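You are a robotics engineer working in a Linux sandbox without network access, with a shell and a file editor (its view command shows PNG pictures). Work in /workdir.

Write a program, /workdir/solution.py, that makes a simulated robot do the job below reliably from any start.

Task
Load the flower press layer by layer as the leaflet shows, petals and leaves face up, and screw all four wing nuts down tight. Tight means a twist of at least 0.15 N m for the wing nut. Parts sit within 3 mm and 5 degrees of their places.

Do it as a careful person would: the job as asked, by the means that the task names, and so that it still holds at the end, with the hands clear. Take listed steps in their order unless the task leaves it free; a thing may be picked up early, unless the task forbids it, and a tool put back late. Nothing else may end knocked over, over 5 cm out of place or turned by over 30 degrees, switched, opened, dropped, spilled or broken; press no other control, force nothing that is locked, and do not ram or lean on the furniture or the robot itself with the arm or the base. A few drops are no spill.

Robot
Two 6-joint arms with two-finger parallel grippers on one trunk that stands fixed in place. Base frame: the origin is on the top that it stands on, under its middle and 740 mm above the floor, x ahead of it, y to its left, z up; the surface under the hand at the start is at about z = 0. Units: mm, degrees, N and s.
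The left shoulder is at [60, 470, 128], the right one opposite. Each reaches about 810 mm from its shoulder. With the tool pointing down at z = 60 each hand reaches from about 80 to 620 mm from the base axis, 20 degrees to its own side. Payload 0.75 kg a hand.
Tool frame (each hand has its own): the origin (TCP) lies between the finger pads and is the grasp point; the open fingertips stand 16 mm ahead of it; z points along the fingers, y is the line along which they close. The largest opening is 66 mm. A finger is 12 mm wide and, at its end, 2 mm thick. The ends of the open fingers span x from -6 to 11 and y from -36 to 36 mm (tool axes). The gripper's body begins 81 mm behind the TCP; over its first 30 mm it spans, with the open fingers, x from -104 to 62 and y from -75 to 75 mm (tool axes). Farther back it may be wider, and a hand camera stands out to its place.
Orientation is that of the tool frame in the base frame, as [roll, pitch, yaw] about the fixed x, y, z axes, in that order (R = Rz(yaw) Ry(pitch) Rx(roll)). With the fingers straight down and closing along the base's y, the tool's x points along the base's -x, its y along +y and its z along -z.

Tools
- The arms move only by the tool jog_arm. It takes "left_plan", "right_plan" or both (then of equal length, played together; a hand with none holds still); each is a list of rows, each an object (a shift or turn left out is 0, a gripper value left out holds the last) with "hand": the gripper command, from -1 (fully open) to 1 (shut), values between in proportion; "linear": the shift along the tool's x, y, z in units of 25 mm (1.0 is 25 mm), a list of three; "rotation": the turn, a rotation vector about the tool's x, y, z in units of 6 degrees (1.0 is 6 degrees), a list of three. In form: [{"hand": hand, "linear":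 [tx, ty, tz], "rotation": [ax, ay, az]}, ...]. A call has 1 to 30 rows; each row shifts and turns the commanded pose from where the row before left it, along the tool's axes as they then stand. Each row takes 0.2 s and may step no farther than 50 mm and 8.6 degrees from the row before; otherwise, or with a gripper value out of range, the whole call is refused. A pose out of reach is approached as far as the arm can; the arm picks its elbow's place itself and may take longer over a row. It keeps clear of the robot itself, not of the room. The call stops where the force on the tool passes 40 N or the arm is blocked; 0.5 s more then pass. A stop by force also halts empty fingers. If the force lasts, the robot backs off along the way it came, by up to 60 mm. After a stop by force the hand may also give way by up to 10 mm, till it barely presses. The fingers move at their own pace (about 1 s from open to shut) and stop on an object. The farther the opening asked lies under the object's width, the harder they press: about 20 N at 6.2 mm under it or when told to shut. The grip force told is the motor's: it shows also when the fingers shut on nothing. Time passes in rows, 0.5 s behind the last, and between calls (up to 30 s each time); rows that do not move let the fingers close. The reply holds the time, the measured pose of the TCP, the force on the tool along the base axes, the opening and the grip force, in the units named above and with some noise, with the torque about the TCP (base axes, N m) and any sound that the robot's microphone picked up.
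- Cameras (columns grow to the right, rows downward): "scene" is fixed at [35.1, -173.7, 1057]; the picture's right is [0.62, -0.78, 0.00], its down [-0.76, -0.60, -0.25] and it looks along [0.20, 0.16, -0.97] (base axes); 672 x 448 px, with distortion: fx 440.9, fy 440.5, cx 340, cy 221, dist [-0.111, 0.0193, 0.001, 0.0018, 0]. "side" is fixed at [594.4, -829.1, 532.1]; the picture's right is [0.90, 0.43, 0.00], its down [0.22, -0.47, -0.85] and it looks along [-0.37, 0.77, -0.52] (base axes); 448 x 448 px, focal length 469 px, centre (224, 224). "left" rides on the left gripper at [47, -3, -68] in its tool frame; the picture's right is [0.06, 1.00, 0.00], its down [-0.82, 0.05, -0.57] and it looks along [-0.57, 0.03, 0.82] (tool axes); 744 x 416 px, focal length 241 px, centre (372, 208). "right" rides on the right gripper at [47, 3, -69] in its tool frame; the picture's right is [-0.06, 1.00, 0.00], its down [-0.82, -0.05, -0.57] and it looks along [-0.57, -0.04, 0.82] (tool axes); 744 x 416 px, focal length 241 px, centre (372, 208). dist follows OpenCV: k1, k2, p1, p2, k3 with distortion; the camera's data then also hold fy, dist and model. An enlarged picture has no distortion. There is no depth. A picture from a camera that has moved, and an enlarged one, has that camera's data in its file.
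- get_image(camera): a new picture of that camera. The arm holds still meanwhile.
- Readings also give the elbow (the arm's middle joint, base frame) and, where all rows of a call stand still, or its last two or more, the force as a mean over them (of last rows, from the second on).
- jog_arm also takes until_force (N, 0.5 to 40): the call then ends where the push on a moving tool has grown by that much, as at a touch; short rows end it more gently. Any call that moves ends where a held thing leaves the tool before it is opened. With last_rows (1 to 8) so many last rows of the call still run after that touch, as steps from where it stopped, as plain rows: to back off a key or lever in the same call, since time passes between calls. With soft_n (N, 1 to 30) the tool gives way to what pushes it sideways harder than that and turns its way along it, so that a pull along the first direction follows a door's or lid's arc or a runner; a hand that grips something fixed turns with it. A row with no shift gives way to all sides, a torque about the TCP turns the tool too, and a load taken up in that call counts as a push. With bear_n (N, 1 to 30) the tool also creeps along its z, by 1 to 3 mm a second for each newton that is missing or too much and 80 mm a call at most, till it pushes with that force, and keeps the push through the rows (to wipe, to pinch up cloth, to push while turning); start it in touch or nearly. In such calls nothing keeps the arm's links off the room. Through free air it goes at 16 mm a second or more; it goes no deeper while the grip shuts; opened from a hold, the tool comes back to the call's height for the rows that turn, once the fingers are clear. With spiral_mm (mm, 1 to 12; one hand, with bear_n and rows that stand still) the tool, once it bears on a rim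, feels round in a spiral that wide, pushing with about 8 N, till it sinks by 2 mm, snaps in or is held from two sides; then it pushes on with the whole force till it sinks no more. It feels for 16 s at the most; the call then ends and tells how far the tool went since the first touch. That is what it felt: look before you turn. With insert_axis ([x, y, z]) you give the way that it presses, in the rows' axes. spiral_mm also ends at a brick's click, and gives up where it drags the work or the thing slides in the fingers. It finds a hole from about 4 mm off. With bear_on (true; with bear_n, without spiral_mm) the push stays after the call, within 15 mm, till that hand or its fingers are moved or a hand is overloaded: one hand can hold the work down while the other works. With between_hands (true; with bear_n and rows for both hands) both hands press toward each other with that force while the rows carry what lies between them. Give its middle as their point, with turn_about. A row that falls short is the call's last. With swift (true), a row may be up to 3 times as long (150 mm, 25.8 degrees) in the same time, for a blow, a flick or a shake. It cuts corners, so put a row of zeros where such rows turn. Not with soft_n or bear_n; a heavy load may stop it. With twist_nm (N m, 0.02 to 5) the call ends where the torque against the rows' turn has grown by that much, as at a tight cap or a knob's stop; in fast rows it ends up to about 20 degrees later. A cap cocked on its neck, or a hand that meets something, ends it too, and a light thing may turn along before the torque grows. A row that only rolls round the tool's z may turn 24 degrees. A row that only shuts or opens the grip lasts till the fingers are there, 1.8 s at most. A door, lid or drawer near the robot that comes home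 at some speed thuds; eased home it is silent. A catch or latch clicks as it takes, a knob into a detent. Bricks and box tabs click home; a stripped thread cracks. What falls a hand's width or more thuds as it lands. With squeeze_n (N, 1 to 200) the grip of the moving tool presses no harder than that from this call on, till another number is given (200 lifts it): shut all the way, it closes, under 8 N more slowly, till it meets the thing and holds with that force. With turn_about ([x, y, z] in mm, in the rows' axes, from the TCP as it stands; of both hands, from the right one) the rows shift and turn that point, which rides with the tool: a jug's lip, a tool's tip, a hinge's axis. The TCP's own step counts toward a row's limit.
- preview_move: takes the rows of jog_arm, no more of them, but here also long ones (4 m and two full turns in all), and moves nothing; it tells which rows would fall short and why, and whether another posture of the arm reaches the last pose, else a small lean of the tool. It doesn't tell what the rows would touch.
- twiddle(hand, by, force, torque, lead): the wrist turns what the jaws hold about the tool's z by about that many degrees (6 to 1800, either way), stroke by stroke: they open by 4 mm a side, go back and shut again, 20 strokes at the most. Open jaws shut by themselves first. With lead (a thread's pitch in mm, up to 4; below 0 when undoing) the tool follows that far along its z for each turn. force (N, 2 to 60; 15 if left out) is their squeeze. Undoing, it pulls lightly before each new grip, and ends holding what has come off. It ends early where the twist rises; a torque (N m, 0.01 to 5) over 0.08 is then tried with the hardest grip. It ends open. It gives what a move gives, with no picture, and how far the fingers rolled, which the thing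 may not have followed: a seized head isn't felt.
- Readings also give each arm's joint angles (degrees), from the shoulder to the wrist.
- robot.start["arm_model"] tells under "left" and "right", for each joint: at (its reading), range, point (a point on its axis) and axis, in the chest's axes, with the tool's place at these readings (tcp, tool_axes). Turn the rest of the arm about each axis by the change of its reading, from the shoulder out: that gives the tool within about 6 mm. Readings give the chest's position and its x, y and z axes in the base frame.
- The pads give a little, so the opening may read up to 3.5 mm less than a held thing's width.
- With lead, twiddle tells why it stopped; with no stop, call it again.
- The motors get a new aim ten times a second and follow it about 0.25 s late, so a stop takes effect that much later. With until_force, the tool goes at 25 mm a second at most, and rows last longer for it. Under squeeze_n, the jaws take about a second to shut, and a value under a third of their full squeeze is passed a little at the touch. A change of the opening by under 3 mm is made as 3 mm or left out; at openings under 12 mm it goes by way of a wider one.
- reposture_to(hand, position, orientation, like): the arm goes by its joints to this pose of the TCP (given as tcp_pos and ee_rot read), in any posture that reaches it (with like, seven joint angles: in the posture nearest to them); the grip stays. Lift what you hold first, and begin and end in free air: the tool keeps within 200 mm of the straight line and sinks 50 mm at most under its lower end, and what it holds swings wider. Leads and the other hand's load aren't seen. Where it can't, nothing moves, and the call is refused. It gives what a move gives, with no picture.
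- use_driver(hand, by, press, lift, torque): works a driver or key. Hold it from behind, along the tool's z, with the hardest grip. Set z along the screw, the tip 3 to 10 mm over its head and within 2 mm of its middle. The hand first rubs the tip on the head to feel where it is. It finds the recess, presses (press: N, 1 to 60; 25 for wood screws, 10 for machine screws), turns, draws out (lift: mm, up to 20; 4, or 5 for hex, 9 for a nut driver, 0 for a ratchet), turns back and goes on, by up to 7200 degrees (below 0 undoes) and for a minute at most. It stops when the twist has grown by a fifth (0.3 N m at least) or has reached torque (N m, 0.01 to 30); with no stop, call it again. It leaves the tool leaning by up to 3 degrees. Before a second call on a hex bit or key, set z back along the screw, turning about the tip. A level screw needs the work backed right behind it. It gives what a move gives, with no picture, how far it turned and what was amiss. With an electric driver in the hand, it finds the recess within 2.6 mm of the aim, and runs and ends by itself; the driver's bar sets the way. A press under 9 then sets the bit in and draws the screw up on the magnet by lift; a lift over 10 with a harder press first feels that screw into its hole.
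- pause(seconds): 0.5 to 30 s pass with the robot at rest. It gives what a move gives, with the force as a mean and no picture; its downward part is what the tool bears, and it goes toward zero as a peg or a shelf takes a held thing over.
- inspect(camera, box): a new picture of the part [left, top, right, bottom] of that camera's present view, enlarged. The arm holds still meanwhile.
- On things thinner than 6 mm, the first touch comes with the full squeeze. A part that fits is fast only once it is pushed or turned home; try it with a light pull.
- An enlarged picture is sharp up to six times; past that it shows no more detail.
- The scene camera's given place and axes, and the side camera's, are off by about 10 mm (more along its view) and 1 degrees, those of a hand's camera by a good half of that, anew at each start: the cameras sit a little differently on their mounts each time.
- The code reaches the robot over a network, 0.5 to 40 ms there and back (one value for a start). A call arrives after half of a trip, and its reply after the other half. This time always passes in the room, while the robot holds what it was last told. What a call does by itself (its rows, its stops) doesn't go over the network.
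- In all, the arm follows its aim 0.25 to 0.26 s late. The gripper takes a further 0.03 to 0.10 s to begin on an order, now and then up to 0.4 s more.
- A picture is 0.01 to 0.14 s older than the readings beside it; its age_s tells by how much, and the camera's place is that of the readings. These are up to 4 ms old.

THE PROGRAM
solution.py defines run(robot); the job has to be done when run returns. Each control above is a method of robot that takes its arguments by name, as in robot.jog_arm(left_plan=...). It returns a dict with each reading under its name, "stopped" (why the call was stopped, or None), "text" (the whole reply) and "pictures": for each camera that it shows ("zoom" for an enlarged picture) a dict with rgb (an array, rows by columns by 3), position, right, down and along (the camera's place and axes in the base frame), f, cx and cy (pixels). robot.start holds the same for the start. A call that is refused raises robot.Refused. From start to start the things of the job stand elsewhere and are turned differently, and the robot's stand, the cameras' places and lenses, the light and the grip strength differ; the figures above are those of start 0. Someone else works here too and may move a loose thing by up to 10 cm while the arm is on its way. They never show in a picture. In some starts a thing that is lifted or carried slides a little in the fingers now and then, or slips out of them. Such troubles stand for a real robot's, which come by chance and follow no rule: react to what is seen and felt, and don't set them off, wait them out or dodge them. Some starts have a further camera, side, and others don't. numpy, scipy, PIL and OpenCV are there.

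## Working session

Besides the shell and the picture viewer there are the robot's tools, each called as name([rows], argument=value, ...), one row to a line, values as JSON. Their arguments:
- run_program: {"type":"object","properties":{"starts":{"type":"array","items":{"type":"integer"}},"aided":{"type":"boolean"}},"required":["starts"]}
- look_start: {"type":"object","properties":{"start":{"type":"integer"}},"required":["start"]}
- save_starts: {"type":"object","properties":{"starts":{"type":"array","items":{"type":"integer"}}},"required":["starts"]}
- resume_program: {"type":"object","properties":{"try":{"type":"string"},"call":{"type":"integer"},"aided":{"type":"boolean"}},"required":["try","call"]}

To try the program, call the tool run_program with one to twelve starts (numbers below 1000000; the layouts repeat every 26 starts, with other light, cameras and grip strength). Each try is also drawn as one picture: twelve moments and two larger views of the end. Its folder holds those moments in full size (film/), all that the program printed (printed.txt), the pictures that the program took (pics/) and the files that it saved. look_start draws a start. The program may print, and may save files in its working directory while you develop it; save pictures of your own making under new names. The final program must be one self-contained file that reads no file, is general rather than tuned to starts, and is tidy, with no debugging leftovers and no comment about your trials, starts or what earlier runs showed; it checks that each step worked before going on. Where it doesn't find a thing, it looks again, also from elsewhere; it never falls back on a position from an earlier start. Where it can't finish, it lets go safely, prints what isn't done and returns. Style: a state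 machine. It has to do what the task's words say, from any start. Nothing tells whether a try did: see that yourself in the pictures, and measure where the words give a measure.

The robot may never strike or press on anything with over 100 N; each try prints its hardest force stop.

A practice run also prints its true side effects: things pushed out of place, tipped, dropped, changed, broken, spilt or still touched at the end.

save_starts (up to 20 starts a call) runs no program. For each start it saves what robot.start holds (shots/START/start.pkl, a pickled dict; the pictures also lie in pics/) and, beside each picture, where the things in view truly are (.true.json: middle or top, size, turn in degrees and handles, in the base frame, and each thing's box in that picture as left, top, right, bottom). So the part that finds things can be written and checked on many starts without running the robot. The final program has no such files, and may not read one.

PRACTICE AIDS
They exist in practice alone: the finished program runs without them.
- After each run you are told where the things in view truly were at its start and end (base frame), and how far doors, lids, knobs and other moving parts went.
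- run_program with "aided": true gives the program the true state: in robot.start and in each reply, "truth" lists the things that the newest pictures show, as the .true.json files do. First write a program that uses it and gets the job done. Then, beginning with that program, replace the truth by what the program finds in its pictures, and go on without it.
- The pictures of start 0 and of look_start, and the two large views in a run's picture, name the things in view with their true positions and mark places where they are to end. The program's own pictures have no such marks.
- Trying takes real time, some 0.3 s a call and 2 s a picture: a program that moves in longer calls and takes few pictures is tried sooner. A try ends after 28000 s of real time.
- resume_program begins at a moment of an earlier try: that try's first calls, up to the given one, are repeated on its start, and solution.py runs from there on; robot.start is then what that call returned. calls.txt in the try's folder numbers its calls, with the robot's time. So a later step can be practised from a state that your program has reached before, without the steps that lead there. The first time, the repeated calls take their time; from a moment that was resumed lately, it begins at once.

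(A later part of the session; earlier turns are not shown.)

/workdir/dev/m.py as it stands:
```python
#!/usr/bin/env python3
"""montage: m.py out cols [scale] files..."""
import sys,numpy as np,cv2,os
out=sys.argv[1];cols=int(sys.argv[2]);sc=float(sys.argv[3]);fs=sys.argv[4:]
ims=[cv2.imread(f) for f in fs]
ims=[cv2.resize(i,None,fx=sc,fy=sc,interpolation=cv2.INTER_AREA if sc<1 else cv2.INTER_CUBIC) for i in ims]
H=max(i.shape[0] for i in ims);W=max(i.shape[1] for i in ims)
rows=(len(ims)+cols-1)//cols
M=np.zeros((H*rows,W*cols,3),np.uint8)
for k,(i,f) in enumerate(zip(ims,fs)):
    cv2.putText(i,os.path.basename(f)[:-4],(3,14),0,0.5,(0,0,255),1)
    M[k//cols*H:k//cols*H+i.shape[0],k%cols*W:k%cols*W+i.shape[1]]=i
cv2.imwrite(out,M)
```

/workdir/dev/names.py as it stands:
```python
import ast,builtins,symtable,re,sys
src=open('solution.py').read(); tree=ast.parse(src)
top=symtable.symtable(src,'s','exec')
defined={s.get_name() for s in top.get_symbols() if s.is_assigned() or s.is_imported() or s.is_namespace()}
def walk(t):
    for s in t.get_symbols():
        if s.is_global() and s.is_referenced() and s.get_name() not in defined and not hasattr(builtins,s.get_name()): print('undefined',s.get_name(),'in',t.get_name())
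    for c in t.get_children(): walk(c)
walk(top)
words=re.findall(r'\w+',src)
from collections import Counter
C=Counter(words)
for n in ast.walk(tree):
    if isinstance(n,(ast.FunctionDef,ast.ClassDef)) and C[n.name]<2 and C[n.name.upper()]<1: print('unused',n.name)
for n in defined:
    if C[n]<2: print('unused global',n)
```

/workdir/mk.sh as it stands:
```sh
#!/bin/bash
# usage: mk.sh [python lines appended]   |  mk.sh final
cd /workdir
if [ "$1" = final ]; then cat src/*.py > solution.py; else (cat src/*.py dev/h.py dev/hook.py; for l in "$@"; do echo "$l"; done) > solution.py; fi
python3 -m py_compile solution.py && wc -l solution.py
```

View /workdir/v/a.jpg

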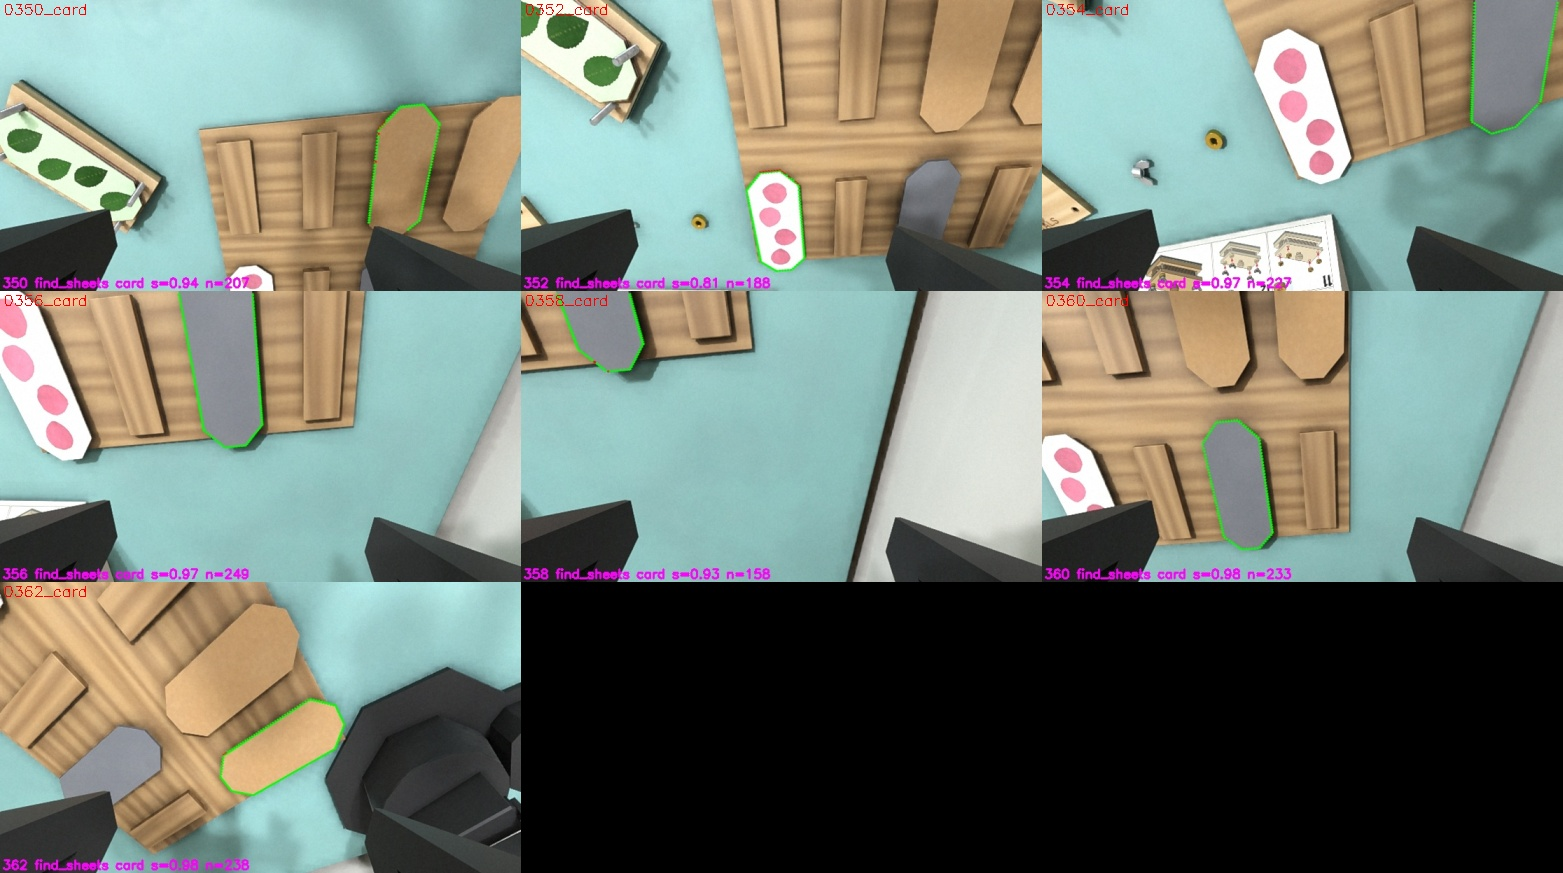

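```bash
cd /workdir && ./mk.sh final && awk 'length>120' solution.py | wc -l && python3 dev/names.py; diff /tmp/final_074.py solution.py; cp solution.py /tmp/final_081.py
```

```text
2265 solution.py
0
undefined self in top
1716c1716
<         if fit.score > SURE and (fit.share([1]) > 0.4 if kind is BOARD else kind_of_sheet(fit, self.mat[arm]) is kind):
---
>         if fit.score > SURE and (fit.share([1]) > 0.4 if kind is BOARD else self.is_wanted(fit)):
1720c1720
<         if press.top > bottom and np.linalg.norm(to_twist(inverse(place) @ fit.pose)[:3]) > 3.5:
---
>         if press.top > bottom and (apart(fit.pose, place) > 3 or abs(fit.pose - place)[2, 3] > 3.5):
1737c1737
<             there = fit.score > 0.72 and (kind is BOARD or kind_of_sheet(fit, self.mat[arm]) is kind)
---
>             there = fit.score > 0.72 and (kind is BOARD or self.is_wanted(fit))
1748c1748,1749
<         """Takes the next sheet or the board, and lets it down between or over the studs."""
---
>         """Takes the next sheet or the board, and lets it down between or over the studs.
>         The fingertips stay clear of the stack, which they would shift in opening."""
1771c1772
<         self.go_down(seat @ shift(z=press.top + (-2 if kind is BOARD else 1.5 + max(0, jut))) @ inverse(arm.hold), 6)
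---
>         self.go_down(seat @ shift(z=press.top + (-2 if kind is BOARD else 4 + max(0, jut))) @ inverse(arm.hold), 6)
1949a1951,1955
> 
>     def is_wanted(self, fit):
>         """Whether a sheet is the next layer. Once the blotters are in, a grey one is the pad however light it shows."""
>         kind = kind_of_sheet(fit, self.mat[self.arm])
>         return kind is self.press.wanted or (kind is UPTURNED and self.press.wanted is PAD)
```

run_program(starts=[309,310,311,312,313,314,315,316,317,318,319,320], aided=false)

```text
start 309: the program ran to its end; ended at 2978 s after 2076 calls; force stops 0; side effects: none; picture: runs/081_start309/film.png
truly, at the start (base frame, mm): press base middle [431.0, -151.0, 37.0], turned -119.0 degrees; press card middle [226.0, 128.0, 18.0], turned -6.0 degrees; blotter middle [409.0, 203.0, 17.0], turned -6.0 degrees; press card middle [234.0, 217.0, 18.0], turned -5.0 degrees; blotter middle [424.0, 382.0, 17.0], turned -3.0 degrees; press card middle [241.0, 307.0, 18.0], turned -3.0 degrees; blotter middle [402.0, 113.0, 17.0], turned -3.0 degrees; press card middle [248.0, 397.0, 18.0], turned -6.0 degrees; press pad middle [416.0, 292.0, 19.0], turned -5.0 degrees; top board middle [398.0, -324.0, 19.0], turned 159.0 degrees; collar middle [282.0, -121.0, 5.0], turned 152.0 degrees; collar middle [374.0, 35.0, 5.0], turned -56.0 degrees; collar middle [359.0, -499.0, 5.0], turned 147.0 degrees; collar middle [126.0, -295.0, 5.0], turned 161.0 degrees; wing nut middle [226.0, -114.0, 7.0], turned 29.0 degrees; wing nut middle [171.0, -140.0, 7.0], turned 4.0 degrees
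truly, at the end (base frame, mm): press base middle [236.0, -45.0, 37.0], turned 164.0 degrees; press card middle [238.0, -45.0, 23.0], turned -16.0 degrees; blotter middle [238.0, -45.0, 26.0], turned -16.0 degrees; press card middle [237.0, -46.0, 28.0], turned -16.0 degrees; blotter middle [238.0, -45.0, 31.0], turned 164.0 degrees; press card middle [238.0, -46.0, 33.0], turned 164.0 degrees; blotter middle [235.0, -45.0, 36.0], turned -16.0 degrees; press card middle [236.0, -46.0, 38.0], turned 164.0 degrees; press pad middle [237.0, -45.0, 42.0], turned -17.0 degrees; top board middle [236.0, -45.0, 64.0], turned -16.0 degrees; collar middle [304.0, -35.0, 61.0], turned -136.0 degrees; collar middle [288.0, -89.0, 61.0], turned 14.0 degrees; collar middle [169.0, -55.0, 61.0], turned -136.0 degrees; collar middle [185.0, -1.0, 61.0], turned 164.0 degrees; wing nut middle [288.0, -89.0, 75.0], turned 71.0 degrees; wing nut middle [169.0, -55.0, 75.0], turned 99.0 degrees
FETCH_PART: stopped in row 5 (right hand): the held thing left the tool; the commanded pose is now the measured one
The press is loaded and screwed down.

start 310: the program ran to its end; ended at 2836 s after 1965 calls; force stops 0; side effects: none; picture: runs/081_start310/film.png
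truly, at the start (base frame, mm): press base middle [330.0, -45.0, 37.0], turned -90.0 degrees; press card middle [204.0, 113.0, 18.0], turned -6.0 degrees; blotter middle [387.0, 189.0, 17.0], turned -6.0 degrees; press card middle [211.0, 203.0, 18.0], turned -5.0 degrees; blotter middle [401.0, 368.0, 17.0], turned -3.0 degrees; press card middle [218.0, 293.0, 18.0], turned -3.0 degrees; blotter middle [379.0, 99.0, 17.0], turned -3.0 degrees; press card middle [226.0, 382.0, 18.0], turned -6.0 degrees; press pad middle [394.0, 278.0, 19.0], turned -5.0 degrees; top board middle [458.0, -266.0, 19.0], turned 1.0 degrees; collar middle [192.0, -35.0, 5.0], turned -50.0 degrees; collar middle [230.0, 25.0, 5.0], turned 100.0 degrees; collar middle [395.0, -152.0, 5.0], turned -147.0 degrees; collar middle [242.0, -125.0, 5.0], turned 34.0 degrees; wing nut middle [238.0, -72.0, 7.0], turned -124.0 degrees; wing nut middle [269.0, -218.0, 7.0], turned -146.0 degrees
truly, at the end (base frame, mm): press base middle [218.0, -76.0, 37.0], turned -127.0 degrees; press card middle [216.0, -76.0, 23.0], turned -127.0 degrees; blotter middle [217.0, -76.0, 26.0], turned -127.0 degrees; press card middle [218.0, -77.0, 28.0], turned -127.0 degrees; blotter middle [218.0, -77.0, 31.0], turned 53.0 degrees; press card middle [217.0, -77.0, 33.0], turned 53.0 degrees; blotter middle [218.0, -76.0, 36.0], turned -128.0 degrees; press card middle [216.0, -76.0, 38.0], turned 53.0 degrees; press pad middle [217.0, -75.0, 42.0], turned 53.0 degrees; top board middle [217.0, -75.0, 63.0], turned 53.0 degrees; collar middle [203.0, -142.0, 61.0], turned 23.0 degrees; collar middle [277.0, -43.0, 61.0], turned 152.0 degrees; collar middle [157.0, -108.0, 61.0], turned -71.0 degrees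; collar middle [232.0, -10.0, 61.0], turned 103.0 degrees; wing nut middle [277.0, -43.0, 75.0], turned -8.0 degrees; wing nut middle [158.0, -108.0, 75.0], turned 161.0 degrees
FETCH_PART: stopped in row 3 (right hand): the held thing left the tool; the commanded pose is now the measured one
FETCH_PART: stopped in row 4 (right hand): the held thing left the tool; the commanded pose is now the measured one
The press is loaded and screwed down.

start 311: the program ran to its end; ended at 3249 s after 2192 calls; force stops 0; side effects: none; picture: runs/081_start311/film.png
truly, at the start (base frame, mm): press base middle [395.0, 65.0, 37.0], turned 9.0 degrees; press card middle [252.0, 230.0, 18.0], turned -3.0 degrees; blotter middle [430.0, 316.0, 17.0], turned -3.0 degrees; press card middle [254.0, 320.0, 18.0], turned -1.0 degrees; blotter middle [434.0, 496.0, 17.0], turned 0.0 degrees; press card middle [256.0, 410.0, 18.0], turned 0.0 degrees; blotter middle [428.0, 226.0, 17.0], turned 0.0 degrees; press card middle [258.0, 500.0, 18.0], turned -3.0 degrees; press pad middle [432.0, 406.0, 19.0], turned -1.0 degrees; top board middle [404.0, -238.0, 19.0], turned 172.0 degrees; collar middle [265.0, -396.0, 5.0], turned 28.0 degrees; collar middle [454.0, -100.0, 5.0], turned 102.0 degrees; collar middle [248.0, 38.0, 5.0], turned -106.0 degrees; collar middle [501.0, -66.0, 5.0], turned -14.0 degrees; wing nut middle [221.0, -48.0, 7.0], turned 108.0 degrees; wing nut middle [314.0, -52.0, 7.0], turned 129.0 degrees
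truly, at the end (base frame, mm): press base middle [238.0, -36.0, 37.0], turned -32.0 degrees; press card middle [239.0, -35.0, 23.0], turned 148.0 degrees; blotter middle [237.0, -37.0, 26.0], turned 148.0 degrees; press card middle [237.0, -37.0, 28.0], turned 148.0 degrees; blotter middle [237.0, -37.0, 31.0], turned 148.0 degrees; press card middle [239.0, -37.0, 33.0], turned 148.0 degrees; blotter middle [238.0, -37.0, 36.0], turned -32.0 degrees; press card middle [238.0, -37.0, 38.0], turned 148.0 degrees; press pad middle [238.0, -37.0, 42.0], turned 148.0 degrees; top board middle [239.0, -36.0, 63.0], turned -32.0 degrees; collar middle [171.0, -27.0, 61.0], turned 87.0 degrees; collar middle [201.0, 21.0, 61.0], turned -3.0 degrees; collar middle [276.0, -93.0, 60.0], turned -46.0 degrees; collar middle [306.0, -45.0, 61.0], turned 121.0 degrees; wing nut middle [275.0, -93.0, 74.0], turned 29.0 degrees; wing nut middle [305.0, -45.0, 75.0], turned 154.0 degrees
The press is loaded and screwed down.

start 312: the program ran to its end; ended at 2904 s after 1895 calls; force stops 0; side effects: none; picture: runs/081_start312/film.png
truly, at the start (base frame, mm): press base middle [299.0, -99.0, 37.0], turned -4.0 degrees; press card middle [181.0, 56.0, 18.0], turned 9.0 degrees; blotter middle [338.0, 177.0, 17.0], turned 9.0 degrees; press card middle [165.0, 144.0, 18.0], turned 11.0 degrees; blotter middle [305.0, 354.0, 17.0], turned 12.0 degrees; press card middle [148.0, 233.0, 18.0], turned 12.0 degrees; blotter middle [354.0, 88.0, 17.0], turned 12.0 degrees; press card middle [132.0, 321.0, 18.0], turned 9.0 degrees; press pad middle [321.0, 265.0, 19.0], turned 11.0 degrees; top board middle [465.0, -259.0, 19.0], turned -82.0 degrees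; collar middle [464.0, -47.0, 5.0], turned -123.0 degrees; collar middle [186.0, -185.0, 5.0], turned -80.0 degrees; collar middle [292.0, -318.0, 5.0], turned -16.0 degrees; collar middle [274.0, -276.0, 5.0], turned -7.0 degrees; wing nut middle [129.0, -61.0, 7.0], turned 88.0 degrees; wing nut middle [191.0, -244.0, 7.0], turned -99.0 degrees
truly, at the end (base frame, mm): press base middle [252.0, -67.0, 37.0], turned -21.0 degrees; press card middle [252.0, -67.0, 23.0], turned 159.0 degrees; blotter middle [253.0, -66.0, 26.0], turned 159.0 degrees; press card middle [253.0, -67.0, 28.0], turned 159.0 degrees; blotter middle [252.0, -66.0, 31.0], turned 159.0 degrees; press card middle [251.0, -68.0, 33.0], turned 159.0 degrees; blotter middle [251.0, -67.0, 36.0], turned 159.0 degrees; press card middle [253.0, -67.0, 38.0], turned 159.0 degrees; press pad middle [252.0, -67.0, 42.0], turned 159.0 degrees; top board middle [253.0, -67.0, 63.0], turned 159.0 degrees; collar middle [205.0, -20.0, 61.0], turned -54.0 degrees; collar middle [301.0, -116.0, 61.0], turned -22.0 degrees; collar middle [185.0, -71.0, 61.0], turned 54.0 degrees; collar middle [320.0, -64.0, 61.0], turned 49.0 degrees; wing nut middle [300.0, -116.0, 75.0], turned 42.0 degrees; wing nut middle [204.0, -19.0, 75.0], turned 68.0 degrees
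FETCH_PART: the fingers missed the wing nut
FETCH_PART: stopped in row 1 (right hand): the held thing left the tool; the commanded pose is now the measured one
The press is loaded and screwed down.

start 313: the program ran to its end; ended at 2869 s after 1875 calls; force stops 0; side effects: none; picture: runs/081_start313/film.png
truly, at the start (base frame, mm): press base middle [395.0, -29.0, 37.0], turned 19.0 degrees; press card middle [262.0, 114.0, 18.0], turned 1.0 degrees; blotter middle [434.0, 212.0, 17.0], turned 1.0 degrees; press card middle [258.0, 204.0, 18.0], turned 3.0 degrees; blotter middle [426.0, 392.0, 17.0], turned 4.0 degrees; press card middle [254.0, 293.0, 18.0], turned 4.0 degrees; blotter middle [438.0, 122.0, 17.0], turned 4.0 degrees; press card middle [250.0, 383.0, 18.0], turned 1.0 degrees; press pad middle [430.0, 302.0, 19.0], turned 3.0 degrees; top board middle [453.0, -173.0, 19.0], turned -6.0 degrees; collar middle [196.0, -58.0, 5.0], turned 78.0 degrees; collar middle [225.0, -109.0, 5.0], turned 68.0 degrees; collar middle [334.0, -150.0, 5.0], turned 116.0 degrees; collar middle [200.0, -364.0, 5.0], turned -113.0 degrees; wing nut middle [178.0, -125.0, 7.0], turned -161.0 degrees; wing nut middle [335.0, -209.0, 7.0], turned -30.0 degrees
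truly, at the end (base frame, mm): press base middle [225.0, -35.0, 37.0], turned -17.0 degrees; press card middle [225.0, -34.0, 23.0], turned 164.0 degrees; blotter middle [225.0, -34.0, 26.0], turned -16.0 degrees; press card middle [224.0, -34.0, 28.0], turned 164.0 degrees; blotter middle [225.0, -34.0, 31.0], turned 165.0 degrees; press card middle [225.0, -33.0, 33.0], turned 165.0 degrees; blotter middle [226.0, -36.0, 36.0], turned -16.0 degrees; press card middle [224.0, -36.0, 38.0], turned 163.0 degrees; press pad middle [224.0, -35.0, 42.0], turned 163.0 degrees; top board middle [225.0, -35.0, 63.0], turned 163.0 degrees; collar middle [174.0, 10.0, 61.0], turned 153.0 degrees; collar middle [292.0, -26.0, 61.0], turned 133.0 degrees; collar middle [276.0, -80.0, 61.0], turned 171.0 degrees; collar middle [158.0, -43.0, 61.0], turned -76.0 degrees; wing nut middle [276.0, -80.0, 75.0], turned 59.0 degrees; wing nut middle [173.0, 10.0, 75.0], turned 133.0 degrees
LAY_LAYER: the fingers missed the top board
The press is loaded and screwed down.

start 314: the program ran to its end; ended at 2891 s after 1914 calls; force stops 0; side effects: none; picture: runs/081_start314/film.png
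truly, at the start (base frame, mm): press base middle [304.0, 70.0, 37.0], turned -169.0 degrees; press card middle [243.0, 240.0, 18.0], turned -8.0 degrees; blotter middle [428.0, 308.0, 17.0], turned -8.0 degrees; press card middle [254.0, 329.0, 18.0], turned -7.0 degrees; blotter middle [450.0, 487.0, 17.0], turned -5.0 degrees; press card middle [265.0, 419.0, 18.0], turned -5.0 degrees; blotter middle [418.0, 219.0, 17.0], turned -5.0 degrees; press card middle [276.0, 508.0, 18.0], turned -8.0 degrees; press pad middle [439.0, 397.0, 19.0], turned -7.0 degrees; top board middle [425.0, -143.0, 19.0], turned 145.0 degrees; collar middle [187.0, -258.0, 5.0], turned 115.0 degrees; collar middle [476.0, -27.0, 5.0], turned 87.0 degrees; collar middle [328.0, -366.0, 5.0], turned 156.0 degrees; collar middle [70.0, -188.0, 5.0], turned -84.0 degrees; wing nut middle [113.0, -12.0, 7.0], turned -163.0 degrees; wing nut middle [287.0, -109.0, 7.0], turned 163.0 degrees
truly, at the end (base frame, mm): press base middle [214.0, -75.0, 37.0], turned -126.0 degrees; press card middle [214.0, -75.0, 23.0], turned 53.0 degrees; blotter middle [213.0, -75.0, 26.0], turned -126.0 degrees; press card middle [213.0, -77.0, 28.0], turned 53.0 degrees; blotter middle [214.0, -76.0, 31.0], turned 54.0 degrees; press card middle [215.0, -74.0, 33.0], turned 53.0 degrees; blotter middle [215.0, -76.0, 36.0], turned -126.0 degrees; press card middle [213.0, -76.0, 38.0], turned 53.0 degrees; press pad middle [213.0, -76.0, 42.0], turned 53.0 degrees; top board middle [214.0, -74.0, 63.0], turned 53.0 degrees; collar middle [155.0, -108.0, 61.0], turned -173.0 degrees; collar middle [228.0, -9.0, 61.0], turned -167.0 degrees; collar middle [199.0, -141.0, 61.0], turned -138.0 degrees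; collar middle [273.0, -41.0, 61.0], turned -31.0 degrees; wing nut middle [155.0, -108.0, 75.0], turned -112.0 degrees; wing nut middle [273.0, -42.0, 75.0], turned -26.0 degrees
The press is loaded and screwed down.

start 315: the program ran to its end; ended at 2960 s after 2004 calls; force stops 0; side effects: none; picture: runs/081_start315/film.png
truly, at the start (base frame, mm): press base middle [374.0, -107.0, 37.0], turned 107.0 degrees; press card middle [187.0, 94.0, 18.0], turned -10.0 degrees; blotter middle [374.0, 157.0, 17.0], turned -10.0 degrees; press card middle [200.0, 183.0, 18.0], turned -9.0 degrees; blotter middle [401.0, 335.0, 17.0], turned -7.0 degrees; press card middle [213.0, 272.0, 18.0], turned -7.0 degrees; blotter middle [361.0, 68.0, 17.0], turned -7.0 degrees; press card middle [227.0, 361.0, 18.0], turned -10.0 degrees; press pad middle [388.0, 246.0, 19.0], turned -9.0 degrees; top board middle [453.0, -347.0, 19.0], turned 162.0 degrees; collar middle [488.0, -90.0, 5.0], turned 101.0 degrees; collar middle [276.0, -132.0, 5.0], turned -32.0 degrees; collar middle [167.0, -192.0, 5.0], turned 78.0 degrees; collar middle [148.0, -149.0, 5.0], turned 5.0 degrees; wing nut middle [213.0, -257.0, 7.0], turned 65.0 degrees; wing nut middle [261.0, -193.0, 7.0], turned 161.0 degrees
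truly, at the end (base frame, mm): press base middle [230.0, -74.0, 37.0], turned 137.0 degrees; press card middle [231.0, -74.0, 23.0], turned -42.0 degrees; blotter middle [231.0, -73.0, 26.0], turned -42.0 degrees; press card middle [231.0, -73.0, 28.0], turned -43.0 degrees; blotter middle [230.0, -75.0, 31.0], turned -43.0 degrees; press card middle [228.0, -75.0, 33.0], turned 137.0 degrees; blotter middle [228.0, -75.0, 36.0], turned -43.0 degrees; press card middle [231.0, -73.0, 38.0], turned 137.0 degrees; press pad middle [231.0, -72.0, 42.0], turned -42.0 degrees; top board middle [230.0, -74.0, 63.0], turned -43.0 degrees; collar middle [165.0, -52.0, 61.0], turned -178.0 degrees; collar middle [295.0, -95.0, 61.0], turned 17.0 degrees; collar middle [202.0, -12.0, 61.0], turned 137.0 degrees; collar middle [257.0, -136.0, 61.0], turned 62.0 degrees; wing nut middle [203.0, -12.0, 75.0], turned 71.0 degrees; wing nut middle [257.0, -137.0, 75.0], turned -48.0 degrees
LAY_LAYER: stopped in row 16 (left hand): the held thing left the tool; the commanded pose is now the measured one
LAY_LAYER: stopped in row 4 (left hand): the held thing left the tool; the commanded pose is now the measured one
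LAY_LAYER: no pad is to be seen
FETCH_PART: stopped in row 5 (right hand): the held thing left the tool; the commanded pose is now the measured one
The press is loaded and screwed down.

start 316: the program ran to its end; ended at 2405 s after 1635 calls; force stops 0; side effects: none; picture: runs/081_start316/film.png
truly, at the start (base frame, mm): press base middle [336.0, 77.0, 37.0], turned 160.0 degrees; press card middle [255.0, 234.0, 18.0], turned 1.0 degrees; blotter middle [427.0, 332.0, 17.0], turned 1.0 degrees; press card middle [251.0, 324.0, 18.0], turned 3.0 degrees; blotter middle [419.0, 512.0, 17.0], turned 4.0 degrees; press card middle [247.0, 414.0, 18.0], turned 4.0 degrees; blotter middle [431.0, 242.0, 17.0], turned 4.0 degrees; press card middle [243.0, 504.0, 18.0], turned 1.0 degrees; press pad middle [423.0, 422.0, 19.0], turned 3.0 degrees; top board middle [448.0, -100.0, 19.0], turned 106.0 degrees; collar middle [162.0, 166.0, 5.0], turned -81.0 degrees; collar middle [282.0, -87.0, 5.0], turned 96.0 degrees; collar middle [87.0, -199.0, 5.0], turned -6.0 degrees; collar middle [364.0, -218.0, 5.0], turned -79.0 degrees; wing nut middle [73.0, -39.0, 7.0], turned -145.0 degrees; wing nut middle [308.0, -129.0, 7.0], turned 87.0 degrees
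truly, at the end (base frame, mm): press base middle [261.0, -135.0, 42.0], turned -49.0 degrees; press card middle [262.0, -134.0, 29.0], turned 131.0 degrees; blotter middle [261.0, -135.0, 31.0], turned -48.0 degrees; press card middle [260.0, -136.0, 33.0], turned 131.0 degrees; blotter middle [260.0, -136.0, 36.0], turned 131.0 degrees; press card middle [260.0, -135.0, 38.0], turned 130.0 degrees; blotter middle [259.0, -135.0, 41.0], turned -50.0 degrees; press card middle [259.0, -135.0, 43.0], turned 130.0 degrees; press pad middle [259.0, -136.0, 47.0], turned 130.0 degrees; top board middle [257.0, -138.0, 69.0], turned -49.0 degrees; collar middle [196.0, -110.0, 62.0], turned 100.0 degrees; collar middle [237.0, -73.0, 70.0], turned -143.0 degrees; collar middle [277.0, -203.0, 62.0], turned 159.0 degrees; collar middle [319.0, -166.0, 71.0], turned 42.0 degrees; wing nut middle [236.0, -74.0, 84.0], turned 166.0 degrees; wing nut middle [310.0, -120.0, 7.0], turned 39.0 degrees
MOVE_PRESS: stopped in row 5 (right hand): the held thing left the tool; the commanded pose is now the measured one
LAY_LAYER: no card is to be seen
LAY_LAYER: the top board is not in the fingers as it should be
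FETCH_PART: the wing nut has not stayed where it was put
RUN_DOWN: the nut is not to be seen on its stud
START_NUT: stopped in row 9 (right hand): the held thing left the tool; the commanded pose is now the measured one
CHECK_STUD: the press is not where it was
START_NUT: the wing nut is not in the fingers as it should be
FIND_PRESS: the press is not to be seen
CHECK_STUD: the press is not where it was
RUN_DOWN: the nut is not to be seen on its stud
FIND_PRESS: the press is not to be seen
CHECK_STUD: the press is not where it was
Not done: 4 wing nuts are not tight

start 317: the program ran to its end; ended at 2867 s after 1854 calls; force stops 0; side effects: none; picture: runs/081_start317/film.png
truly, at the start (base frame, mm): press base middle [443.0, -244.0, 37.0], turned 3.0 degrees; press card middle [193.0, 207.0, 18.0], turned -16.0 degrees; blotter middle [386.0, 249.0, 17.0], turned -16.0 degrees; press card middle [216.0, 294.0, 18.0], turned -15.0 degrees; blotter middle [432.0, 423.0, 17.0], turned -13.0 degrees; press card middle [239.0, 381.0, 18.0], turned -13.0 degrees; blotter middle [363.0, 162.0, 17.0], turned -13.0 degrees; press card middle [262.0, 468.0, 18.0], turned -16.0 degrees; press pad middle [409.0, 336.0, 19.0], turned -15.0 degrees; top board middle [429.0, -409.0, 19.0], turned -156.0 degrees; collar middle [417.0, -157.0, 5.0], turned -44.0 degrees; collar middle [274.0, 35.0, 5.0], turned -128.0 degrees; collar middle [350.0, 2.0, 5.0], turned -132.0 degrees; collar middle [293.0, -238.0, 5.0], turned 154.0 degrees; wing nut middle [415.0, -94.0, 7.0], turned 150.0 degrees; wing nut middle [273.0, -196.0, 7.0], turned -178.0 degrees
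truly, at the end (base frame, mm): press base middle [273.0, -71.0, 37.0], turned -31.0 degrees; press card middle [274.0, -72.0, 23.0], turned -30.0 degrees; blotter middle [272.0, -73.0, 26.0], turned 149.0 degrees; press card middle [273.0, -72.0, 28.0], turned 149.0 degrees; blotter middle [272.0, -72.0, 31.0], turned 148.0 degrees; press card middle [273.0, -71.0, 33.0], turned 149.0 degrees; blotter middle [273.0, -72.0, 36.0], turned 149.0 degrees; press card middle [272.0, -73.0, 38.0], turned 149.0 degrees; press pad middle [271.0, -73.0, 42.0], turned 148.0 degrees; top board middle [272.0, -71.0, 63.0], turned 149.0 degrees; collar middle [340.0, -80.0, 61.0], turned -1.0 degrees; collar middle [311.0, -127.0, 61.0], turned -151.0 degrees; collar middle [235.0, -15.0, 61.0], turned -92.0 degrees; collar middle [206.0, -63.0, 61.0], turned -135.0 degrees; wing nut middle [234.0, -15.0, 75.0], turned -5.0 degrees; wing nut middle [311.0, -127.0, 75.0], turned 117.0 degrees
LAY_LAYER: stopped in row 6 (left hand): the held thing left the tool; the commanded pose is now the measured one
START_NUT: stopped in row 8 (right hand): the held thing left the tool; the commanded pose is now the measured one
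The press is loaded and screwed down.

start 318: the program ran to its end; ended at 3488 s after 2384 calls; force stops 0; side effects: none; picture: runs/081_start318/film.png
truly, at the start (base frame, mm): press base middle [371.0, -27.0, 37.0], turned 15.0 degrees; press card middle [229.0, 104.0, 18.0], turned 2.0 degrees; blotter middle [400.0, 203.0, 17.0], turned 2.0 degrees; press card middle [224.0, 194.0, 18.0], turned 3.0 degrees; blotter middle [390.0, 383.0, 17.0], turned 5.0 degrees; press card middle [219.0, 284.0, 18.0], turned 5.0 degrees; blotter middle [404.0, 114.0, 17.0], turned 5.0 degrees; press card middle [214.0, 374.0, 18.0], turned 2.0 degrees; press pad middle [395.0, 293.0, 19.0], turned 3.0 degrees; top board middle [439.0, -248.0, 19.0], turned -90.0 degrees; collar middle [132.0, -317.0, 5.0], turned 70.0 degrees; collar middle [192.0, -63.0, 5.0], turned -10.0 degrees; collar middle [201.0, -4.0, 5.0], turned 81.0 degrees; collar middle [442.0, -400.0, 5.0], turned 180.0 degrees; wing nut middle [293.0, -255.0, 7.0], turned 98.0 degrees; wing nut middle [246.0, -254.0, 7.0], turned 28.0 degrees
truly, at the end (base frame, mm): press base middle [226.0, -71.0, 37.0], turned -30.0 degrees; press card middle [226.0, -73.0, 23.0], turned 152.0 degrees; blotter middle [226.0, -71.0, 26.0], turned 151.0 degrees; press card middle [226.0, -71.0, 28.0], turned 151.0 degrees; blotter middle [226.0, -72.0, 31.0], turned 151.0 degrees; press card middle [225.0, -71.0, 33.0], turned 150.0 degrees; blotter middle [226.0, -70.0, 36.0], turned -30.0 degrees; press card middle [226.0, -71.0, 38.0], turned 150.0 degrees; press pad middle [227.0, -70.0, 42.0], turned 150.0 degrees; top board middle [226.0, -71.0, 63.0], turned 150.0 degrees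; collar middle [187.0, -16.0, 61.0], turned 145.0 degrees; collar middle [294.0, -78.0, 61.0], turned 50.0 degrees; collar middle [266.0, -126.0, 61.0], turned 135.0 degrees; collar middle [159.0, -64.0, 61.0], turned -111.0 degrees; wing nut middle [186.0, -16.0, 75.0], turned 68.0 degrees; wing nut middle [266.0, -126.0, 75.0], turned -61.0 degrees
LAY_LAYER: stopped in row 5 (left hand): the held thing left the tool; the commanded pose is now the measured one
LAY_LAYER: stopped in row 8 (left hand): the held thing left the tool; the commanded pose is now the measured one
LAY_LAYER: stopped in row 17 (left hand): the held thing left the tool; the commanded pose is now the measured one
LAY_LAYER: stopped in row 18 (left hand): the held thing left the tool; the commanded pose is now the measured one
SET_COLLAR: stopped in row 7 (right hand): the held thing left the tool; the commanded pose is now the measured one
The press is loaded and screwed down.

start 319: the program ran to its end; ended at 2943 s after 1966 calls; force stops 0; side effects: none; picture: runs/081_start319/film.png
truly, at the start (base frame, mm): press base middle [127.0, -61.0, 37.0], turned 102.0 degrees; press card middle [252.0, 125.0, 18.0], turned 2.0 degrees; blotter middle [422.0, 225.0, 17.0], turned 2.0 degrees; press card middle [246.0, 215.0, 18.0], turned 4.0 degrees; blotter middle [411.0, 405.0, 17.0], turned 5.0 degrees; press card middle [240.0, 304.0, 18.0], turned 5.0 degrees; blotter middle [427.0, 136.0, 17.0], turned 5.0 degrees; press card middle [235.0, 394.0, 18.0], turned 2.0 degrees; press pad middle [416.0, 315.0, 19.0], turned 4.0 degrees; top board middle [435.0, -305.0, 19.0], turned -127.0 degrees; collar middle [270.0, -387.0, 5.0], turned 34.0 degrees;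 collar middle [265.0, -440.0, 5.0], turned -133.0 degrees; collar middle [305.0, -120.0, 5.0], turned 145.0 degrees; collar middle [455.0, -117.0, 5.0], turned 174.0 degrees; wing nut middle [151.0, -217.0, 7.0], turned 41.0 degrees; wing nut middle [233.0, -246.0, 7.0], turned 21.0 degrees
truly, at the end (base frame, mm): press base middle [200.0, -71.0, 37.0], turned 51.0 degrees; press card middle [200.0, -72.0, 23.0], turned 51.0 degrees; blotter middle [200.0, -72.0, 26.0], turned 51.0 degrees; press card middle [199.0, -70.0, 28.0], turned 51.0 degrees; blotter middle [199.0, -71.0, 31.0], turned 50.0 degrees; press card middle [199.0, -70.0, 33.0], turned 50.0 degrees; blotter middle [200.0, -70.0, 36.0], turned -129.0 degrees; press card middle [202.0, -70.0, 38.0], turned 52.0 degrees; press pad middle [199.0, -71.0, 42.0], turned 52.0 degrees; top board middle [200.0, -70.0, 63.0], turned 51.0 degrees; collar middle [183.0, -138.0, 60.0], turned 110.0 degrees; collar middle [217.0, -6.0, 61.0], turned -99.0 degrees; collar middle [139.0, -102.0, 60.0], turned -163.0 degrees; collar middle [261.0, -40.0, 61.0], turned -132.0 degrees; wing nut middle [140.0, -102.0, 74.0], turned 39.0 degrees; wing nut middle [261.0, -40.0, 75.0], turned 110.0 degrees
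SET_COLLAR: the collar is not where it was
The press is loaded and screwed down.

start 320: the program ran to its end; ended at 3598 s after 2305 calls; force stops 0; side effects: none; picture: runs/081_start320/film.png
truly, at the start (base frame, mm): press base middle [286.0, -48.0, 37.0], turned -14.0 degrees; press card middle [259.0, 142.0, 18.0], turned 0.0 degrees; blotter middle [432.0, 237.0, 17.0], turned 0.0 degrees; press card middle [256.0, 232.0, 18.0], turned 2.0 degrees; blotter middle [427.0, 417.0, 17.0], turned 3.0 degrees; press card middle [253.0, 322.0, 18.0], turned 3.0 degrees; blotter middle [435.0, 147.0, 17.0], turned 3.0 degrees; press card middle [251.0, 412.0, 18.0], turned 0.0 degrees; press pad middle [429.0, 327.0, 19.0], turned 2.0 degrees; top board middle [541.0, -328.0, 19.0], turned 137.0 degrees; collar middle [479.0, 22.0, 5.0], turned -23.0 degrees; collar middle [396.0, -289.0, 5.0], turned -84.0 degrees; collar middle [244.0, -176.0, 5.0], turned 137.0 degrees; collar middle [367.0, -250.0, 5.0], turned 50.0 degrees; wing nut middle [303.0, -144.0, 7.0], turned 99.0 degrees; wing nut middle [277.0, -239.0, 7.0], turned 60.0 degrees
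truly, at the end (base frame, mm): press base middle [232.0, -66.0, 37.0], turned -37.0 degrees; press card middle [233.0, -67.0, 23.0], turned 143.0 degrees; blotter middle [231.0, -68.0, 26.0], turned 143.0 degrees; press card middle [232.0, -68.0, 28.0], turned 143.0 degrees; blotter middle [233.0, -66.0, 31.0], turned 141.0 degrees; press card middle [234.0, -66.0, 33.0], turned 141.0 degrees; blotter middle [232.0, -66.0, 36.0], turned -39.0 degrees; press card middle [235.0, -67.0, 38.0], turned 141.0 degrees; press pad middle [234.0, -66.0, 42.0], turned 142.0 degrees; top board middle [233.0, -67.0, 63.0], turned -37.0 degrees; collar middle [299.0, -81.0, 61.0], turned 71.0 degrees; collar middle [167.0, -52.0, 61.0], turned -7.0 degrees; collar middle [266.0, -126.0, 60.0], turned 148.0 degrees; collar middle [201.0, -7.0, 61.0], turned 120.0 degrees; wing nut middle [200.0, -7.0, 75.0], turned 169.0 degrees; wing nut middle [265.0, -126.0, 74.0], turned 170.0 degrees
LAY_LAYER: stopped in row 19 (left hand): the held thing left the tool; the commanded pose is now the measured one
LAY_LAYER: the card is not in the fingers as it should be
LAY_LAYER: there is no room for the hand
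LAY_LAYER: there is no room for the hand
LAY_LAYER: the card is not where it was
LAY_LAYER: the fingers missed the card
LAY_LAYER: the card hangs aslant in the fingers
RECOVER: stopped in row 7 (left hand): the held thing left the tool; the commanded pose is now the measured one
LAY_LAYER: the top board is not in the fingers as it should be
The press is loaded and screwed down.
```

```bash
cd /workdir; cmp solution.py /tmp/final_081.py; ls runs/081_start316/pics | grep -c png; tail -2 runs/081_start316/calls.txt; ls runs/081_start316/pics | grep png | sort -n | awk -F_ '$1>1150 {printf "%s ",$0}'
```

```text
581
1634 2400.4 s jog_arm
1635 2404.6 s jog_arm
1152_zoom.png 1157_zoom.png 1165_zoom.png 1167_zoom.png 1171_zoom.png 1174_zoom.png 1182_zoom.png 1185_zoom.png 1186_zoom.png 1190_zoom.png 1191_zoom.png 1192_zoom.png 1200_zoom.png 1205_zoom.png 1206_zoom.png 1209_zoom.png 1210_zoom.png 1212_zoom.png 1213_zoom.png 1214_zoom.png 1216_zoom.png 1218_zoom.png 1220_zoom.png 1222_zoom.png 1223_zoom.png 1225_zoom.png 1227_zoom.png 1229_zoom.png 1231_zoom.png 1233_zoom.png 1234_zoom.png 1236_zoom.png 1237_zoom.png 1238_zoom.png 1240_zoom.png 1243_zoom.png 1250_zoom.png 1254_zoom.png 1265_zoom.png 1268_zoom.png 1274_zoom.png 1281_zoom.png 1285_zoom.png 1286_zoom.png 1290_zoom.png 1291_zoom.png 1292_zoom.png 1297_zoom.png 1304_zoom.png 1305_zoom.png 1306_zoom.png 1307_zoom.png 1309_zoom.png 1310_zoom.png 1311_zoom.png 1312_zoom.png 1314_zoom.png 1315_zoom.png 1316_zoom.png 1317_zoom.png 1319_zoom.png 1320_zoom.png 1321_zoom.png 1322_zoom.png 1325_zoom.png 1327_zoom.png 1329_zoom.png 1331_zoom.png 1332_zoom.png 1334_zoom.png 1336_zoom.png 1338_zoom.png 1340_zoom.png 1342_zoom.png 1343_zoom.png 1345_zoom.png 1347_zoom.png 1352_zoom.png 1353_zoom.png 1355_zoom.png 1356_zoom.png 1358_zoom.png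 1359_zoom.png 1361_zoom.png 1363_zoom.png 1365_zoom.png 1367_zoom.png 1369_zoom.png 1371_zoom.png 1373_zoom.png 1374_zoom.png 1376_zoom.png 1379_zoom.png 1380_zoom.png 1383_zoom.png 1384_zoom.png 1386_zoom.png 1389_zoom.png 1398_zoom.png 1402_zoom.png 1410_zoom.png 1414_zoom.png 1417_zoom.png 1424_zoom.png 1428_zoom.png 1437_zoom.png 1439_zoom.png 1444_zoom.png 1452_zoom.png 1457_zoom.png 1466_zoom.png 1469_zoom.png 1473_zoom.png 1481_zoom.png 1484_zoom.png 1485_zoom.png 1489_zoom.png 1490_zoom.png 1491_zoom.png 1500_zoom.png 1506_zoom.png 1515_zoom.png 1516_zoom.png 1517_zoom.png 1518_zoom.png 1520_zoom.png 1521_zoom.png 1522_zoom.png 1523_zoom.png 1525_zoom.png 1526_zoom.png 1527_zoom.png 1528_zoom.png 1530_zoom.png 1531_zoom.png 1532_zoom.png 1533_zoom.png 1535_zoom.png 1536_zoom.png 1537_zoom.png 1538_zoom.png 1540_zoom.png 1541_zoom.png 1544_zoom.png 1545_zoom.png 1547_zoom.png 1548_zoom.png 1550_zoom.png 1551_zoom.png 1552_zoom.png 1553_zoom.png 1555_zoom.png 1556_zoom.png 1557_zoom.png 1558_zoom.png 1561_zoom.png 1562_zoom.png 1563_zoom.png 1564_zoom.png 1566_zoom.png 1567_zoom.png 1568_zoom.png 1569_zoom.png 1571_zoom.png 1572_zoom.png 1573_zoom.png 1574_zoom.png 1576_zoom.png 1578_zoom.png 1580_zoom.png 1581_zoom.png 1583_zoom.png 1585_zoom.png 1587_zoom.png 1589_zoom.png 1591_zoom.png 1592_zoom.png 1594_zoom.png 1596_zoom.png 1601_zoom.png 1602_zoom.png 1604_zoom.png 1606_zoom.png 1608_zoom.png 1610_zoom.png 1612_zoom.png 1614_zoom.png 1616_zoom.png 1618_zoom.png 1619_zoom.png 1621_zoom.png 1623_right.png 1624_zoom.png 1626_zoom.png 1627_zoom.png 1630_zoom.png 1631_zoom.png 1632_zoom.png 1633_zoom.png 1635_zoom.png 1636_zoom.png 1637_zoom.png 1638_zoom.png 1641_zoom.png 1642_zoom.png 1643_zoom.png 1644_zoom.png 1646_zoom.png 1647_zoom.png 1648_zoom.png 1649_zoom.png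 1651_zoom.png 1652_zoom.png 1653_zoom.png 1654_zoom.png 1656_zoom.png 1658_zoom.png 1659_zoom.png 1660_zoom.png 1661_zoom.png 1663_zoom.png 1664_zoom.png 1666_zoom.png 1667_zoom.png 1668_zoom.png 1669_zoom.png 1671_zoom.png 1672_zoom.png 1673_zoom.png 1674_zoom.png 1677_zoom.png 1678_zoom.png 1680_zoom.png 1681_zoom.png 1683_zoom.png 1685_zoom.png 1687_zoom.png 1689_zoom.png 1691_zoom.png 1693_zoom.png 1695_zoom.png 1696_zoom.png 1698_zoom.png 1699_zoom.png 1700_zoom.png 1702_zoom.png 
```

View /workdir/runs/081_start316/film.png

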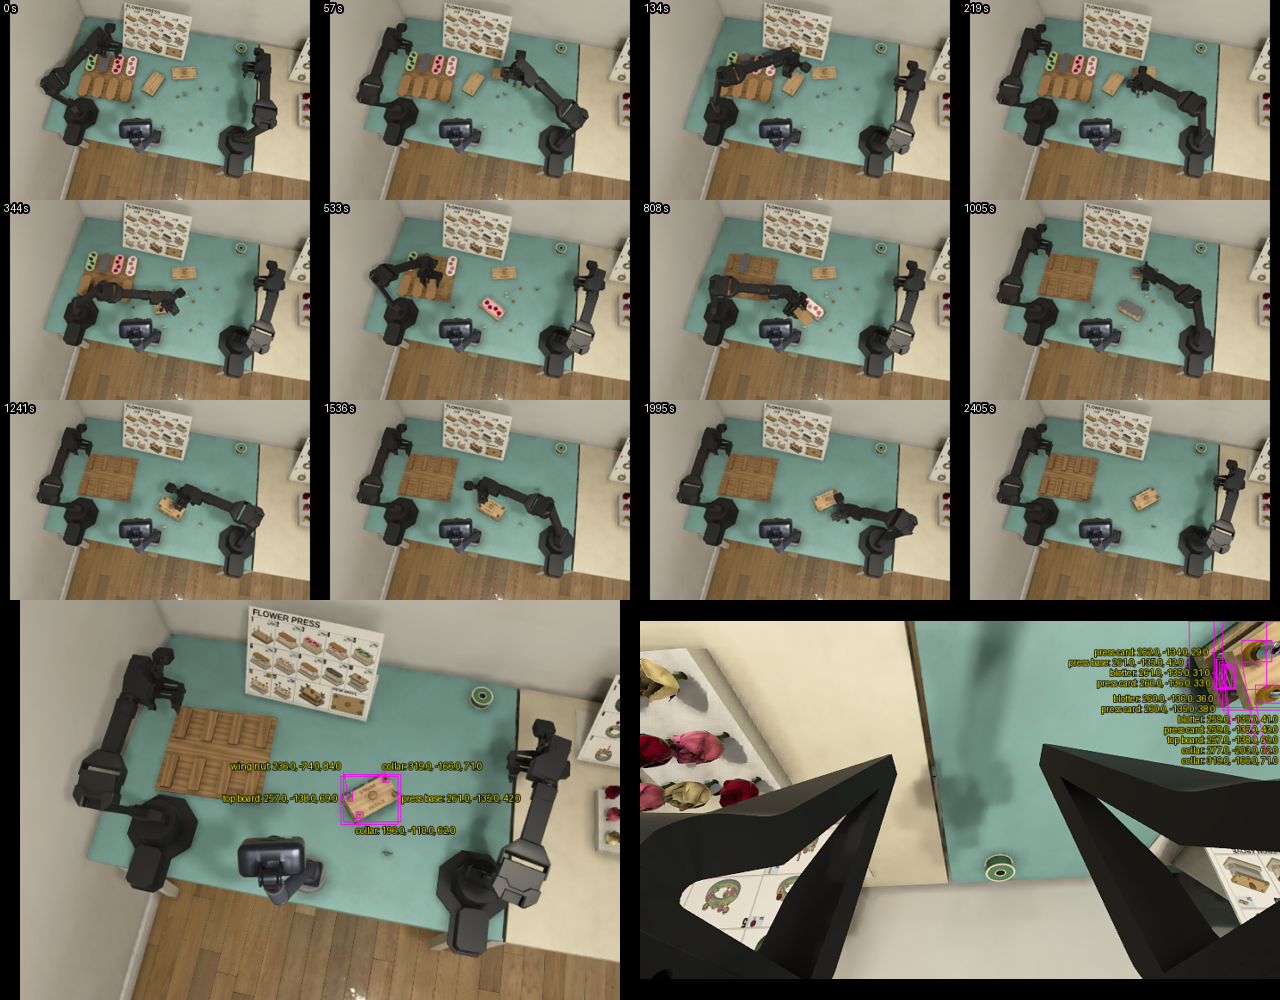

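```bash
cd /workdir && P=runs/081_start316/pics; python3 dev/m.py v/a.jpg 4 0.52 $P/{1185,1186,1190,1191,1192,1200,1205,1206,1209,1210,1212,1213,1214,1216,1218,1220}_zoom.png;  python3 dev/m.py v/b.jpg 4 0.52 $P/{1243,1250,1254,1265,1268,1274,1281,1285,1286,1290,1291,1292,1297,1304,1305,1306,1307,1309,1310,1311}_zoom.png; awk '$1>=1130 && $1<=1300 {printf "%s:%s:%s ",$1,$2,substr($4,1,3)}' runs/081_start316/calls.txt
```

```text
1130:1695.7:jog 1131:1698.0:jog 1132:1700.3:jog 1133:1702.7:jog 1134:1704.6:jog 1135:1710.1:jog 1136:1710.1:ins 1137:1711.5:jog 1138:1713.0:jog 1139:1716.9:jog 1140:1721.2:jog 1141:1721.3:ins 1142:1721.3:ins 1143:1722.7:jog 1144:1726.9:jog 1145:1726.9:ins 1146:1727.0:ins 1147:1729.7:jog 1148:1729.7:ins 1149:1729.8:ins 1150:1730.9:ins 1151:1736.5:jog 1152:1736.5:ins 1153:1739.1:jog 1154:1739.1:ins 1155:1741.5:jog 1156:1741.5:ins 1157:1744.7:jog 1158:1744.7:ins 1159:1744.8:ins 1160:1748.3:jog 1161:1748.3:ins 1162:1750.7:jog 1163:1750.7:ins 1164:1754.4:jog 1165:1754.4:ins 1166:1757.8:jog 1167:1757.8:ins 1168:1761.2:jog 1169:1761.2:ins 1170:1761.3:ins 1171:1765.2:jog 1172:1765.2:ins 1173:1765.2:ins 1174:1765.4:ins 1175:1770.8:jog 1176:1770.8:ins 1177:1773.1:jog 1178:1775.5:jog 1179:1775.5:ins 1180:1777.2:jog 1181:1778.0:jog 1182:1778.7:jog 1183:1779.4:jog 1184:1781.1:jog 1185:1782.6:jog 1186:1782.6:ins 1187:1784.0:jog 1188:1789.2:jog 1189:1790.7:jog 1190:1790.7:ins 1191:1793.1:jog 1192:1795.4:jog 1193:1797.7:jog 1194:1799.5:jog 1195:1800.2:jog 1196:1800.9:jog 1197:1802.2:jog 1198:1803.6:jog 1199:1805.1:jog 1200:1805.1:ins 1201:1806.5:jog 1202:1811.8:jog 1203:1811.8:ins 1204:1814.2:jog 1205:1816.5:jog 1206:1818.9:jog 1207:1821.2:jog 1208:1823.5:jog 1209:1823.5:ins 1210:1825.5:jog 1211:1826.2:jog 1212:1826.9:jog 1213:1827.7:jog 1214:1830.0:jog 1215:1831.5:jog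 1216:1831.5:ins 1217:1832.9:jog 1218:1837.6:jog 1219:1842.8:jog 1220:1842.8:ins 1221:1842.8:ins 1222:1845.2:jog 1223:1847.5:jog 1224:1849.8:jog 1225:1849.8:ins 1226:1849.9:ins 1227:1849.9:ins 1228:1852.3:jog 1229:1854.6:jog 1230:1857.0:jog 1231:1862.6:jog 1232:1862.6:ins 1233:1864.8:jog 1234:1866.1:jog 1235:1868.8:jog 1236:1870.1:jog 1237:1870.9:rep 1238:1876.4:jog 1239:1876.4:ins 1240:1876.5:ins 1241:1876.8:ins 1242:1877.1:ins 1243:1880.5:jog 1244:1880.5:ins 1245:1880.5:ins 1246:1880.8:ins 1247:1881.1:ins 1248:1883.0:jog 1249:1883.0:ins 1250:1883.1:ins 1251:1883.3:ins 1252:1883.6:ins 1253:1888.2:jog 1254:1888.2:ins 1255:1888.3:ins 1256:1888.7:ins 1257:1889.0:ins 1258:1893.5:jog 1259:1893.5:ins 1260:1895.2:jog 1261:1895.2:ins 1262:1899.6:jog 1263:1899.6:ins 1264:1902.8:jog 1265:1902.8:ins 1266:1902.9:ins 1267:1905.6:jog 1268:1905.6:ins 1269:1908.4:jog 1270:1908.4:ins 1271:1911.6:jog 1272:1911.6:ins 1273:1913.8:jog 1274:1913.8:ins 1275:1918.7:jog 1276:1918.7:ins 1277:1918.8:ins 1278:1922.5:jog 1279:1922.5:ins 1280:1928.2:jog 1281:1928.2:ins 1282:1929.1:jog 1283:1930.2:jog 1284:1931.3:jog 1285:1936.7:jog 1286:1936.7:ins 1287:1936.8:ins 1288:1939.2:jog 1289:1939.3:ins 1290:1939.3:ins 1291:1942.2:jog 1292:1942.2:ins 1293:1942.3:ins 1294:1946.9:jog 1295:1946.9:ins 1296:1949.5:jog 1297:1949.5:ins 1298:1951.9:jog 1299:1951.9:ins 1300:1954.5:jog 
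```

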